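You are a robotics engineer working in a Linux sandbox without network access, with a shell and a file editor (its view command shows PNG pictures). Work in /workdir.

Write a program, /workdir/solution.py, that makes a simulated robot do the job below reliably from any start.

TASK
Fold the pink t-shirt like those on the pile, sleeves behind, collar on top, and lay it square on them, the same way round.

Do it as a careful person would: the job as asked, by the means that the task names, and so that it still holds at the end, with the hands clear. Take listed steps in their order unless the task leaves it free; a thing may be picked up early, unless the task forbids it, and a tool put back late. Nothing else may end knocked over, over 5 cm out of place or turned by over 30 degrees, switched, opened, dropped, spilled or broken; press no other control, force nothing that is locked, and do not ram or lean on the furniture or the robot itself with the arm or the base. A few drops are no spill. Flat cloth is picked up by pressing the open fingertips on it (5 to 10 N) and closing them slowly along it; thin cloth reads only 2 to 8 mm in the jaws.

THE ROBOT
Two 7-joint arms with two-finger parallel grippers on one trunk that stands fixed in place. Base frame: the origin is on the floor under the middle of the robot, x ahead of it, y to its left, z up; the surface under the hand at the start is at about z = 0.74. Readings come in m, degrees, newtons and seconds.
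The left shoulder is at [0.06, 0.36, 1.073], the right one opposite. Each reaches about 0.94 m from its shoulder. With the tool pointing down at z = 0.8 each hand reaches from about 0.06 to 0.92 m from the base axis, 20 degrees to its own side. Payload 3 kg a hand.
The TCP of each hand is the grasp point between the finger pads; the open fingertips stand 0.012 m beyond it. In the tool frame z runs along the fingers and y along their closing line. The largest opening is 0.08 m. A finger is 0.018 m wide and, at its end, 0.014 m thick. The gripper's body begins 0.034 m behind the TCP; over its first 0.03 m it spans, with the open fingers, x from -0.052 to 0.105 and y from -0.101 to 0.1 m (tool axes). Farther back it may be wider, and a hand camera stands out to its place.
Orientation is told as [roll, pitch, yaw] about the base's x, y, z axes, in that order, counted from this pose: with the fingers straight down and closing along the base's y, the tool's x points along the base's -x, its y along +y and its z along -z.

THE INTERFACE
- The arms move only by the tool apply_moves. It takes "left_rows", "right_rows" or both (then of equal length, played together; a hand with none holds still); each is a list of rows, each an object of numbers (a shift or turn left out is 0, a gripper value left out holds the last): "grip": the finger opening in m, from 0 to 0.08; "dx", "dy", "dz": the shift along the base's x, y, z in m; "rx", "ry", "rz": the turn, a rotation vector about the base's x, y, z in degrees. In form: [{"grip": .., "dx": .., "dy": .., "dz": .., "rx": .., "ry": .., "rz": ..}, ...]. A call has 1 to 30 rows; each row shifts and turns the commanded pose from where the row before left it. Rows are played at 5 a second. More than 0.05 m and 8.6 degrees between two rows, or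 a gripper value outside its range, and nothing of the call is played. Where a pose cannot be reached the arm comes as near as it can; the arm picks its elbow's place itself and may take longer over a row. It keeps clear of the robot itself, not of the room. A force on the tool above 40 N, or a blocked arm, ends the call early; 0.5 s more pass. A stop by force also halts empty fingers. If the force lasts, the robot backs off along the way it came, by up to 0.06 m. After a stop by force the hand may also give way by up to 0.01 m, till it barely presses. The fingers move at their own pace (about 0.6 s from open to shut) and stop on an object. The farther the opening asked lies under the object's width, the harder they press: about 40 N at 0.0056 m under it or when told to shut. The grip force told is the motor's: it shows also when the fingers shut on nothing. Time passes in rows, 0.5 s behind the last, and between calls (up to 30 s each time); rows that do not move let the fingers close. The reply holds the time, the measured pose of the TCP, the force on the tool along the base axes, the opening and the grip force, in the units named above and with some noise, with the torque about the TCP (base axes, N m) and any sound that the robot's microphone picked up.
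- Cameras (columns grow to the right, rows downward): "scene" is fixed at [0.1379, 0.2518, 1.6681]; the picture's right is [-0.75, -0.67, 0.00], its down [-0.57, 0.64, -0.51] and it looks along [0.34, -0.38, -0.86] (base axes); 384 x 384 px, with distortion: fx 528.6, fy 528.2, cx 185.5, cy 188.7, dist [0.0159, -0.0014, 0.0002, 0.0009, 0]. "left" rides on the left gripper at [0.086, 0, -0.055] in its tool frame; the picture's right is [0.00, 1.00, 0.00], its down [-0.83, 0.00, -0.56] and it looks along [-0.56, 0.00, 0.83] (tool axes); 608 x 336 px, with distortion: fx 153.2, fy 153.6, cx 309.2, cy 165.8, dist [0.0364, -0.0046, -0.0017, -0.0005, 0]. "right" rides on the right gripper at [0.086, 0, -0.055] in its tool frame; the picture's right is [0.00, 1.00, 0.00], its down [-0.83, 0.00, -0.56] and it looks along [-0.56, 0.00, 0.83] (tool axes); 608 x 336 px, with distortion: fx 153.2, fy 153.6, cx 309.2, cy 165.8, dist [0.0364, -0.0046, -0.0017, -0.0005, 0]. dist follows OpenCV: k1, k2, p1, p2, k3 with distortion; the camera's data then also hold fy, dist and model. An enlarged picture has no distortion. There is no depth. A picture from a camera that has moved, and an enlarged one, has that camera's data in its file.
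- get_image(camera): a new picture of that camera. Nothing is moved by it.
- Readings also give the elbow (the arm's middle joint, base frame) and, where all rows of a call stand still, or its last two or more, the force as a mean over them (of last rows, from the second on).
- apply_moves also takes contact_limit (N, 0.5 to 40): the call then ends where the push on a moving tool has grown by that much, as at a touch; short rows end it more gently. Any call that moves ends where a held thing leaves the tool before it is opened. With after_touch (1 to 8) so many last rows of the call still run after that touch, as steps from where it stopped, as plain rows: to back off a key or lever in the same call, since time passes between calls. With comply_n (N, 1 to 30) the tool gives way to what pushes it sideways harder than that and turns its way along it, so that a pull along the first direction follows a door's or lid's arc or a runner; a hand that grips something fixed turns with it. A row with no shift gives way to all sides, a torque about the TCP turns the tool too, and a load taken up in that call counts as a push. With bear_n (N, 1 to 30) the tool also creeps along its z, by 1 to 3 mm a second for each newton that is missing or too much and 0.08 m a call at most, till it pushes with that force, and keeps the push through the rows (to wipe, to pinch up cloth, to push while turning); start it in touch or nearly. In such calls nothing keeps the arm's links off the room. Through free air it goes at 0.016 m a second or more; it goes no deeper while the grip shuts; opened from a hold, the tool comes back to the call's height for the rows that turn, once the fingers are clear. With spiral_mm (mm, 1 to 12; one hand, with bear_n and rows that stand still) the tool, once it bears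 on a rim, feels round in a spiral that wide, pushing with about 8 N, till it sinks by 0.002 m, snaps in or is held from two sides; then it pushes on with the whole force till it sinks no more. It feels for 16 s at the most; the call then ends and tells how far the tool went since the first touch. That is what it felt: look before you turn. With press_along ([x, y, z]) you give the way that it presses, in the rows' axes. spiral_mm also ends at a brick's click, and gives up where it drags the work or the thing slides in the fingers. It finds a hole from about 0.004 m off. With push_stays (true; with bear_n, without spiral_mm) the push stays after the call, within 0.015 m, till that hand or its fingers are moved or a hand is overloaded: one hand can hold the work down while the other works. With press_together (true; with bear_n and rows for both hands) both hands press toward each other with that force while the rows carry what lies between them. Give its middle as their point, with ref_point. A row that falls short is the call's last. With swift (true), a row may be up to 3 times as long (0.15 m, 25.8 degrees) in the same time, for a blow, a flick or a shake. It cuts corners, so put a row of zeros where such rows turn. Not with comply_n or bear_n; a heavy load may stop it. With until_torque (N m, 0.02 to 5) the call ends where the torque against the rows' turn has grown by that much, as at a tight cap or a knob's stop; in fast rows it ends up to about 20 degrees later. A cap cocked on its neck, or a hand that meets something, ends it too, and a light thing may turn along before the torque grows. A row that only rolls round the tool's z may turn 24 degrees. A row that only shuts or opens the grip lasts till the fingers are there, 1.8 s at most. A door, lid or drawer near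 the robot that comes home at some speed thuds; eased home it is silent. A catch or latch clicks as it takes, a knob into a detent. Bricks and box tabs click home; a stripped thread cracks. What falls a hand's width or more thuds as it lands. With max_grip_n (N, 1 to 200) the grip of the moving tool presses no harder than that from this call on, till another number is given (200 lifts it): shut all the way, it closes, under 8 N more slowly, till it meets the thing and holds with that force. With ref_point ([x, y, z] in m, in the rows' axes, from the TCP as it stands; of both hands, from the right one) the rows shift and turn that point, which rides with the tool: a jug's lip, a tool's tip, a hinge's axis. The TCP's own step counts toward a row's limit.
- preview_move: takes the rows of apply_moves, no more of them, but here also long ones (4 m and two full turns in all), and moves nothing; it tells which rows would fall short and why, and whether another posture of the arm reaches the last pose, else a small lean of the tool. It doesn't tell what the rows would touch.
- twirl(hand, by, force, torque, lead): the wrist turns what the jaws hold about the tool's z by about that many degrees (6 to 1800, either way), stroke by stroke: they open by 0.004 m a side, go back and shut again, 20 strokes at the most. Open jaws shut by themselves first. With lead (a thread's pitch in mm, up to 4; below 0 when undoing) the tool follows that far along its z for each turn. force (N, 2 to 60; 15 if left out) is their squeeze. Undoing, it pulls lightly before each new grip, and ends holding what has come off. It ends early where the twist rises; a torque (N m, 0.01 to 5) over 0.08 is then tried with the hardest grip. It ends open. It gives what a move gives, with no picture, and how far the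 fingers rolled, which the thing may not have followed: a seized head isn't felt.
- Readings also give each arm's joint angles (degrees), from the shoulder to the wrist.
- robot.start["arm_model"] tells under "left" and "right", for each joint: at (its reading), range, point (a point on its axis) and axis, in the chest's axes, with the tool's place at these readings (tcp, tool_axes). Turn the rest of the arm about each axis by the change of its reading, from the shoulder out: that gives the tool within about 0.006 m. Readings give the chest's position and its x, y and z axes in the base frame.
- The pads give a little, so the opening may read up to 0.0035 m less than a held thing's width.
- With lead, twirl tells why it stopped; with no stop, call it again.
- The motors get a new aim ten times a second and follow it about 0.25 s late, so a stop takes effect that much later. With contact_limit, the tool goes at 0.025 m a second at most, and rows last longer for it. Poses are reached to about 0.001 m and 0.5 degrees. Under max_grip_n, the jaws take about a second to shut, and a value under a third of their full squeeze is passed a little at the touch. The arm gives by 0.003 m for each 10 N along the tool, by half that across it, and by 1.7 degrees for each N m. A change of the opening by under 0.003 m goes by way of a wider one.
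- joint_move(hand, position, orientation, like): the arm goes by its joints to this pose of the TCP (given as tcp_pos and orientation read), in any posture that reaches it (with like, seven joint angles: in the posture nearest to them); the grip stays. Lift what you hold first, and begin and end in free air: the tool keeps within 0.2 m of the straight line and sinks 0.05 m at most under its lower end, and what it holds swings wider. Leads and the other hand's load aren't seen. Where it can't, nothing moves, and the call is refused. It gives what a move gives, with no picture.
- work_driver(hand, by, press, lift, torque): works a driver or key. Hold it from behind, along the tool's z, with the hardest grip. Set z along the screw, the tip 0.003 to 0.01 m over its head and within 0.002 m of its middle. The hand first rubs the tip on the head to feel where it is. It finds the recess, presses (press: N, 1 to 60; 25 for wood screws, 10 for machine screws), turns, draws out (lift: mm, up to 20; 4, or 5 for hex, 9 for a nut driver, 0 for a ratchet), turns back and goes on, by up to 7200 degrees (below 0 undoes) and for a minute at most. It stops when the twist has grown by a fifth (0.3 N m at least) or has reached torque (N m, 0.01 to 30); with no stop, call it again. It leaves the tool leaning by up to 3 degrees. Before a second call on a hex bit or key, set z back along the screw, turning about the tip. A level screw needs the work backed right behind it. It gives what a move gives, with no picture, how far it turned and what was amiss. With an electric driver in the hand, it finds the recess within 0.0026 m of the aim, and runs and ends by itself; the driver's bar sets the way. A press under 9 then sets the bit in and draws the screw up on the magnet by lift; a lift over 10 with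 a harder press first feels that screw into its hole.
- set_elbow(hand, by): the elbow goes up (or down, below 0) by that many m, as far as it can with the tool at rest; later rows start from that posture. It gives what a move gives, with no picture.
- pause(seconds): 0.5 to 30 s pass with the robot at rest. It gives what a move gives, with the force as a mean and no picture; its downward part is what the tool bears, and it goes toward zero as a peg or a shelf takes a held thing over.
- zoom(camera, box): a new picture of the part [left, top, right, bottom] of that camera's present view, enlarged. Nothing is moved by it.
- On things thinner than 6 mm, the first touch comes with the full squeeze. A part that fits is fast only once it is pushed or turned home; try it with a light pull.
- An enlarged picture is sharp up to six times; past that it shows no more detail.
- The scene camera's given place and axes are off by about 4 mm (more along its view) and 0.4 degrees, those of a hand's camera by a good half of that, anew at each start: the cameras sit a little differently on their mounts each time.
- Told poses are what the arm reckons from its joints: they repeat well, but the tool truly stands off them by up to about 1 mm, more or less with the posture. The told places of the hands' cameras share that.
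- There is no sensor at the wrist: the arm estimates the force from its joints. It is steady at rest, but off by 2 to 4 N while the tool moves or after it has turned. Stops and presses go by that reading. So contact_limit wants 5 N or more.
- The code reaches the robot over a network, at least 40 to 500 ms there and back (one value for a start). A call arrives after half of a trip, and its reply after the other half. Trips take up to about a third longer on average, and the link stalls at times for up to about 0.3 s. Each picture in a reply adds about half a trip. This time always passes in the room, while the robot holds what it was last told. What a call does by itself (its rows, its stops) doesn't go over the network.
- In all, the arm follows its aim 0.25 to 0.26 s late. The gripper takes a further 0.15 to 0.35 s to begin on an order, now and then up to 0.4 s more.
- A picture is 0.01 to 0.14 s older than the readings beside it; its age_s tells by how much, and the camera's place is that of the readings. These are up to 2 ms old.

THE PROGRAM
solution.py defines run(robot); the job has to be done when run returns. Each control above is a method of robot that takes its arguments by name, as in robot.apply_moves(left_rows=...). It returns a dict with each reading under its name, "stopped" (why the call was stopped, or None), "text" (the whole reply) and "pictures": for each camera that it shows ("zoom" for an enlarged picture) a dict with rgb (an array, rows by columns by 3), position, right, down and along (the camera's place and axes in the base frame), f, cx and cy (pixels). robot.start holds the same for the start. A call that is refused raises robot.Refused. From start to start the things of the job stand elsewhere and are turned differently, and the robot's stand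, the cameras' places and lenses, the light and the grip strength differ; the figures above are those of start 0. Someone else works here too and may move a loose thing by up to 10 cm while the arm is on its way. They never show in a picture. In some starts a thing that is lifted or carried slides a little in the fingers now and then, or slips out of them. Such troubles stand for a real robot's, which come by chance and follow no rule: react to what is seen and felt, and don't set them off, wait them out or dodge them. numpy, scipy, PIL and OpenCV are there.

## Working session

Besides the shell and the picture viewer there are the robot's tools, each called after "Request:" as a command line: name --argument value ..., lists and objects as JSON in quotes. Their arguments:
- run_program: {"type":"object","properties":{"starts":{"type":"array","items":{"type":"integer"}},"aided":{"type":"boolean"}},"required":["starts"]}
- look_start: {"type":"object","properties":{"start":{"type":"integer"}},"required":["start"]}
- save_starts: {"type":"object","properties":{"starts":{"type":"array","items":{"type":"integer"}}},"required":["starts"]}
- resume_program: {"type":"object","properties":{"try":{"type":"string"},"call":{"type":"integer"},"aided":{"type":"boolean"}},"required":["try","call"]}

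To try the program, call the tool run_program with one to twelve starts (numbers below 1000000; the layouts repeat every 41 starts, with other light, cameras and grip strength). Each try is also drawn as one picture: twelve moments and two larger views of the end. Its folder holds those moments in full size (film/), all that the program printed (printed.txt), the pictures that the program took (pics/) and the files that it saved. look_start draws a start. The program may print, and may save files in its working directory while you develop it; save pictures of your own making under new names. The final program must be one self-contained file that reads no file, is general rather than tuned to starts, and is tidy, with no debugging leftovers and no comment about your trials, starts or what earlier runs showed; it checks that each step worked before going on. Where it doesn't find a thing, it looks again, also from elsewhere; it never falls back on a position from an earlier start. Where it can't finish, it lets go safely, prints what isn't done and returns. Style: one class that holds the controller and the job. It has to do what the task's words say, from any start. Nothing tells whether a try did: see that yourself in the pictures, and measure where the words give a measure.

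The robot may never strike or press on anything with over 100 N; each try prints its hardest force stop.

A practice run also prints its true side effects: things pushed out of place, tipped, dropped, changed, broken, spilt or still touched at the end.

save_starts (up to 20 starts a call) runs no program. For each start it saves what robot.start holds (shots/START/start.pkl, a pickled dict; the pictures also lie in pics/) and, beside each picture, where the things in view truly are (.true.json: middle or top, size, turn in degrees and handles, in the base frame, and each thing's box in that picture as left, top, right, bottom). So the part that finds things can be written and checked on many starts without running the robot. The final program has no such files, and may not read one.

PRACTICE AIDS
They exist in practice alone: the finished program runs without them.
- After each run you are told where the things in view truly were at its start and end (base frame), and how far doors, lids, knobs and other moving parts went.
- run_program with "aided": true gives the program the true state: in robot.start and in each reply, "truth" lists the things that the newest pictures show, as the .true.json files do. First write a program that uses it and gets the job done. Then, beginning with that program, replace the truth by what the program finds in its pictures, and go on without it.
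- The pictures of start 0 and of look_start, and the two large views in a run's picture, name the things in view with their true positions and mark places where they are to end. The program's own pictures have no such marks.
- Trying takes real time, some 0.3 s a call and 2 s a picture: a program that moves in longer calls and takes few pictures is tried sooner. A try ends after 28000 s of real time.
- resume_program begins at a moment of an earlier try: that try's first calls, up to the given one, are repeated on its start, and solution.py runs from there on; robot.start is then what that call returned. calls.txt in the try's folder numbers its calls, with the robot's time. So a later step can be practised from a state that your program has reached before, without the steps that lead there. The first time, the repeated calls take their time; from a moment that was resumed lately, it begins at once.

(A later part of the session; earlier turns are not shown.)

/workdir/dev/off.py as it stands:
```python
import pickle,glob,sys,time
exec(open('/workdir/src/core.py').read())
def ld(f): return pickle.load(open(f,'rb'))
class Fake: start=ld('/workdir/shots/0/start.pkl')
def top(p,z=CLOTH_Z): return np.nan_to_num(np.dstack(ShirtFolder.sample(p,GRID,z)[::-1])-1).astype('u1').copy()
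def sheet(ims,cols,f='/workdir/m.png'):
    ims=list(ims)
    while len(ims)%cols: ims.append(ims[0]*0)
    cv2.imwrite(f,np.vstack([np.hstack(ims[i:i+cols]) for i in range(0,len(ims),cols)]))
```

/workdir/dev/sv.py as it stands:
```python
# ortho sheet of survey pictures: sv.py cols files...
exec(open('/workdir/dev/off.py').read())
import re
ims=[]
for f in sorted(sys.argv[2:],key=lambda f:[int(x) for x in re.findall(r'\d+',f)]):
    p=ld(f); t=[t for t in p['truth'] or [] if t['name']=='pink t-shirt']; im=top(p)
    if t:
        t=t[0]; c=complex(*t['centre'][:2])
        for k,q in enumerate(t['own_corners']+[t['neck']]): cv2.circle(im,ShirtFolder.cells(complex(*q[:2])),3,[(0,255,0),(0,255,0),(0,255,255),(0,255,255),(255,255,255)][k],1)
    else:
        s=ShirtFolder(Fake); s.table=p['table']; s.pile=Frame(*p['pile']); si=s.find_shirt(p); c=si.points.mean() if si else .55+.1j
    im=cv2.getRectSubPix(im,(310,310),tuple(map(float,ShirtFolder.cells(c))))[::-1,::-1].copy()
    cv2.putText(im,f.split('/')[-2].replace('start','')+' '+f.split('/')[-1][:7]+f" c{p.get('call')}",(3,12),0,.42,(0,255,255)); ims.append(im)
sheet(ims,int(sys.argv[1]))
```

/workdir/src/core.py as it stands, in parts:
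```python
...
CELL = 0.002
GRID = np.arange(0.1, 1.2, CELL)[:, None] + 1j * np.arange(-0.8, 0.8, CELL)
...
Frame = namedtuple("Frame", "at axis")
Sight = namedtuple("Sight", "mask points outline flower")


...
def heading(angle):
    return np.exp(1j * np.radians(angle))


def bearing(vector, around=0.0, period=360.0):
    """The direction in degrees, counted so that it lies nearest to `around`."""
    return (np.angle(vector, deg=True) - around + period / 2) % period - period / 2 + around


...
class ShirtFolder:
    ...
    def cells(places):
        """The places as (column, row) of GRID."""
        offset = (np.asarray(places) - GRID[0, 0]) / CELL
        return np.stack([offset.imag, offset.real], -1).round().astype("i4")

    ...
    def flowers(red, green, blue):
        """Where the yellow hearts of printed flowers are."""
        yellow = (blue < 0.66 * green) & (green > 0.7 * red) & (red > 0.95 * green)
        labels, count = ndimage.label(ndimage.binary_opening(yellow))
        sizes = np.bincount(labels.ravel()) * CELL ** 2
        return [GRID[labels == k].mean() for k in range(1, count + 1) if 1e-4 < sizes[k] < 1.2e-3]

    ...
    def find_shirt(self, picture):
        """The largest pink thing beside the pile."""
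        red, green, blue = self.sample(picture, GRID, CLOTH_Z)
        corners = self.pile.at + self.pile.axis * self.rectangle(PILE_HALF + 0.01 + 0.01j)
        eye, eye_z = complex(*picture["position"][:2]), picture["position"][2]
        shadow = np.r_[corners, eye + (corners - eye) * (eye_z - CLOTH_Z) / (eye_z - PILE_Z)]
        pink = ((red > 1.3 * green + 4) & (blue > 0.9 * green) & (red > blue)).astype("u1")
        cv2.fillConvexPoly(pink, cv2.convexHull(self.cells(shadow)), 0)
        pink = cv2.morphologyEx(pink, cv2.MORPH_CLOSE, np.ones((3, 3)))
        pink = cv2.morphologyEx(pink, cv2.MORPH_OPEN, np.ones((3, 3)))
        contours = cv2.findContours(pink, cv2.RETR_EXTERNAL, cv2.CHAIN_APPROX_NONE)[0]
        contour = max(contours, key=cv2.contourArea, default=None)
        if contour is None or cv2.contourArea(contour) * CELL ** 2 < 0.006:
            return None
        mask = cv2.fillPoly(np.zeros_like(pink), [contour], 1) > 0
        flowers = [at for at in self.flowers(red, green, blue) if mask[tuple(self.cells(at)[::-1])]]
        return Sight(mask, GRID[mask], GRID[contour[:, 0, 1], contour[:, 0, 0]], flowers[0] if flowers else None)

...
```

View /workdir/m.png

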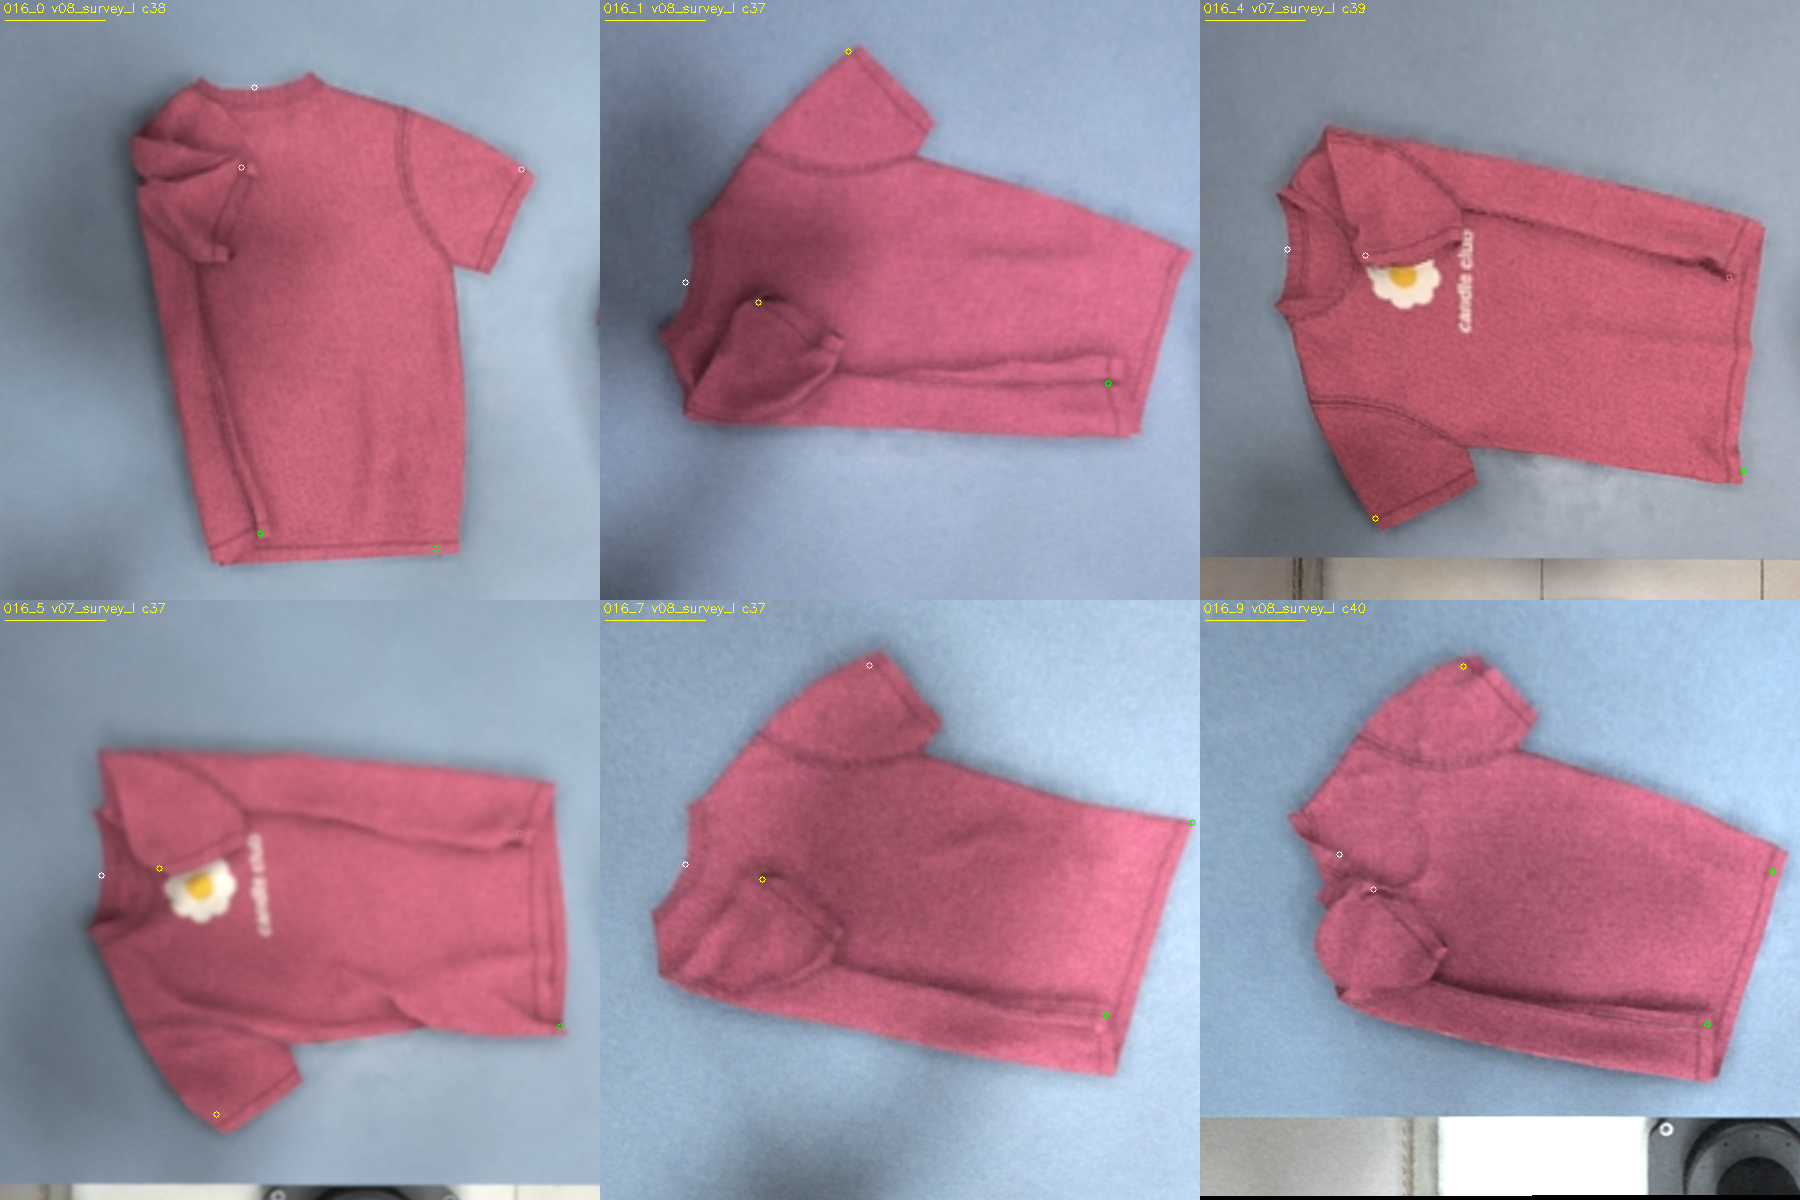

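View /workdir/m2.png

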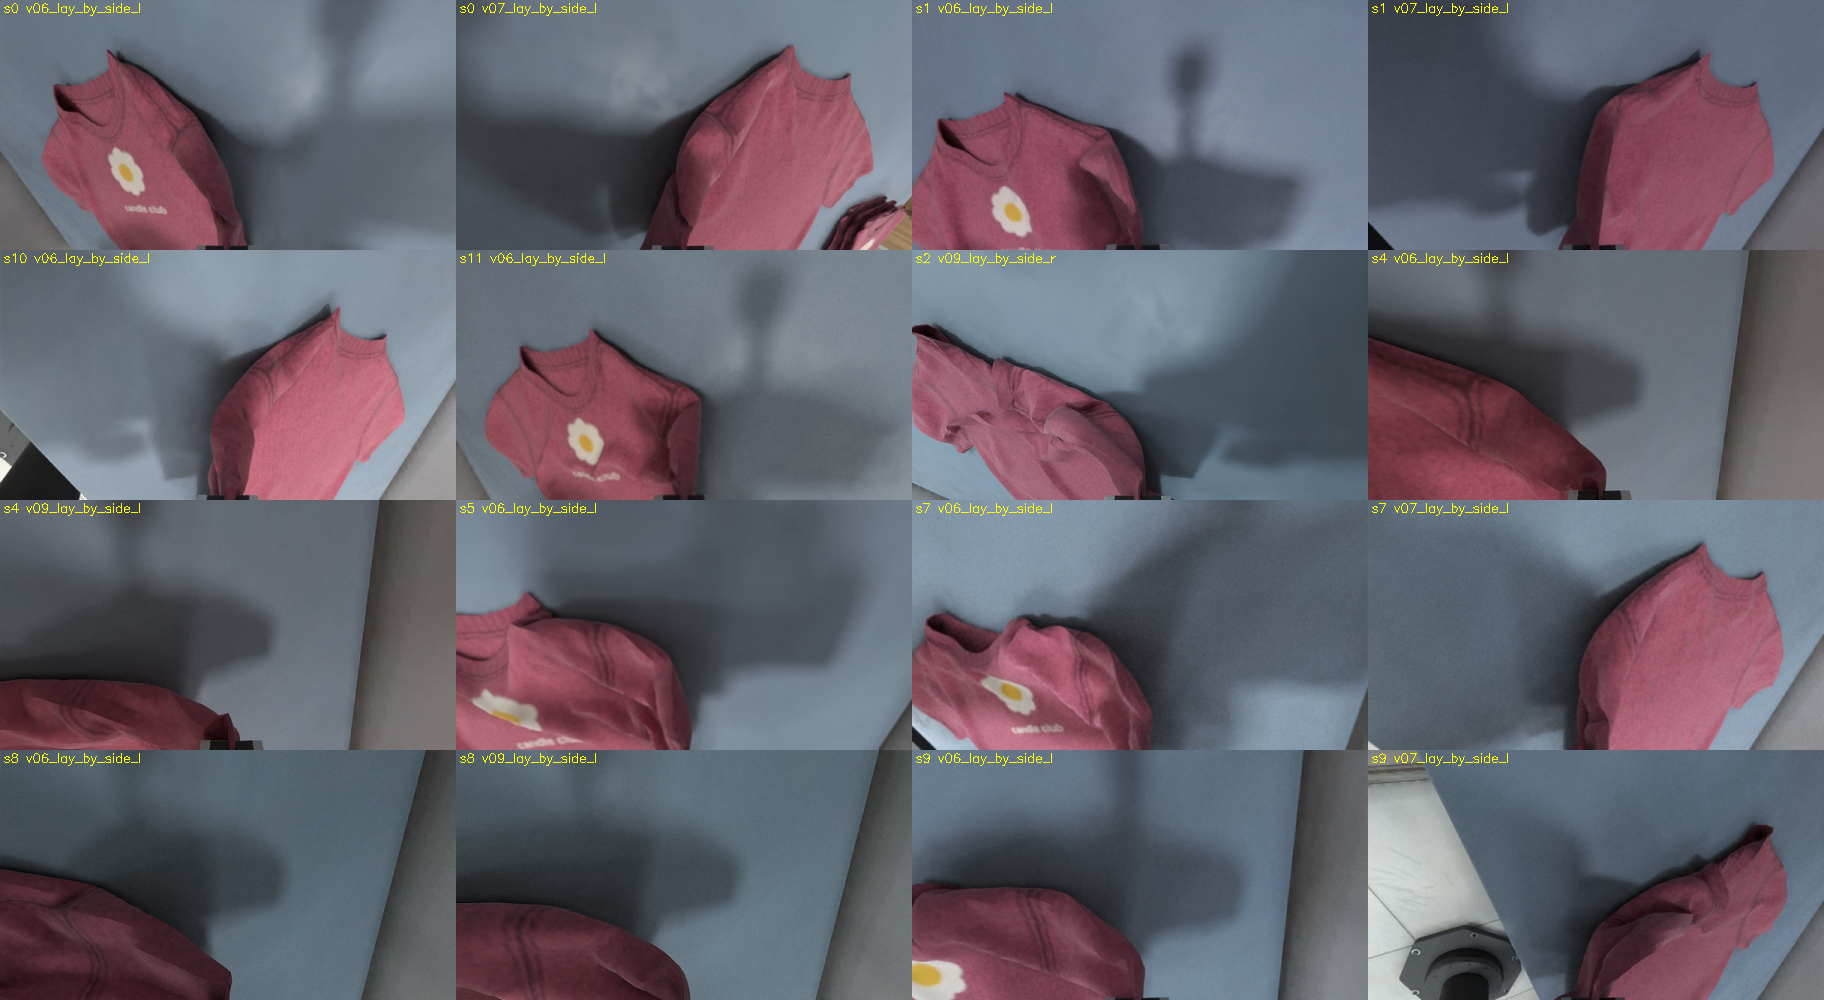

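```bash
cd /workdir; python3 - <<'E'
s=open('src/core.py').read()
s=s.replace('''Sight = namedtuple("Sight", "mask points outline flower")
''','''Sight = namedtuple("Sight", "points outline flower")
# One side of the shirt lying free: its hem corner, its sleeve's tip, and the ways up it and out from it.
Flank = namedtuple("Flank", "hem sleeve up out")
''')
s=s.replace("return Sight(mask, GRID[mask], GRID[contour[:, 0, 1], contour[:, 0, 0]], flowers[0] if flowers else None)",
'''ring = ndimage.uniform_filter1d(GRID[contour[:, 0, 1], contour[:, 0, 0]], 3, mode="wrap")
        run = np.cumsum(abs(ring - np.roll(ring, 1)))
        outline = np.interp(np.arange(run[0], run[-1], CELL), run, ring)
        return Sight(GRID[mask], outline, flowers[0] if flowers else None)

    @staticmethod
    def fit_line(points):
        """The Frame of the line through the points, from first to last, and how far they stray from it."""
        middle = points.mean()
        axis = heading(bearing(((points - middle) ** 2).sum(), 2 * bearing(points[-1] - points[0])) / 2)
        return Frame(middle, axis), ((points - middle) / axis).imag.std()

    def find_flanks(self, sight):
        """Every square corner with straight edges from which one edge leads to a sleeve, the likeliest first."""
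        found = []
        for ring in (sight.outline, sight.outline[::-1]):
            sense = np.sign((np.conj(ring) * np.roll(ring, -1)).imag.sum())
            bend = sense * bearing((np.roll(ring, -18) - ring) / (ring - np.roll(ring, 18)))
            for index in np.flatnonzero((bend > 50) & (bend == ndimage.maximum_filter1d(bend, 31, mode="wrap"))):
                path = np.resize(np.roll(ring, -index), max(len(ring), 270))
                side, side_stray = self.fit_line(path[10:105])
                hem, hem_stray = self.fit_line(path[:-75:-1][10:])
                out = -1j * sense * side.axis
                along, across = ((path[:270] - path[0]) / side.axis).real, ((path[:270] - side.at) / out).real
                tip = 130 + np.argmax((across + 0.3 * along)[130:])
                misfit = np.array([side_stray / 0.007, hem_stray / 0.007,
                                   (sense * bearing(hem.axis / side.axis) - 88) / 32,
                                   (across[tip] - 0.095) / 0.06, (along[tip] - 0.34) / 0.07,
                                   (np.roll(bend, -index)[tip % len(ring)] - 90) / 50,
                                   across[105:tip].min() / 0.03, across[105] / 0.025])
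                if abs(misfit).max() < 1:
                    found.append(((misfit ** 2).sum(), Flank(path[0], path[tip], side.axis, out)))
        return [flank for _, flank in sorted(found, key=lambda entry: entry[0])]''')
open('src/core.py','w').write(s)
s=open('dev/sv.py').read()
s=s.replace("    im=cv2.getRectSubPix","""    s=ShirtFolder(Fake); s.table=p.get('table'); s.pile=Frame(*(p.get('pile') or (0.423-0.375j,heading(7)))); si=s.find_shirt(p)
    for k,fl in enumerate(s.find_flanks(si) if si else []):
        cv2.arrowedLine(im,s.cells(fl.hem),s.cells(fl.sleeve),(255,255,0) if k==0 else (255,0,0),1,tipLength=.04)
    im=cv2.getRectSubPix""")
open('dev/sv.py','w').write(s)
E
python3 dev/sv.py 6 $(ls runs/016*/v*survey_l.pkl | grep -v v01) runs/00[5679]_start3/v02*pkl runs/{008,011,012}_start3/v01*pkl runs/015*/v0*pkl runs/016_start0/v01*pkl
```

```text
(no output)
```

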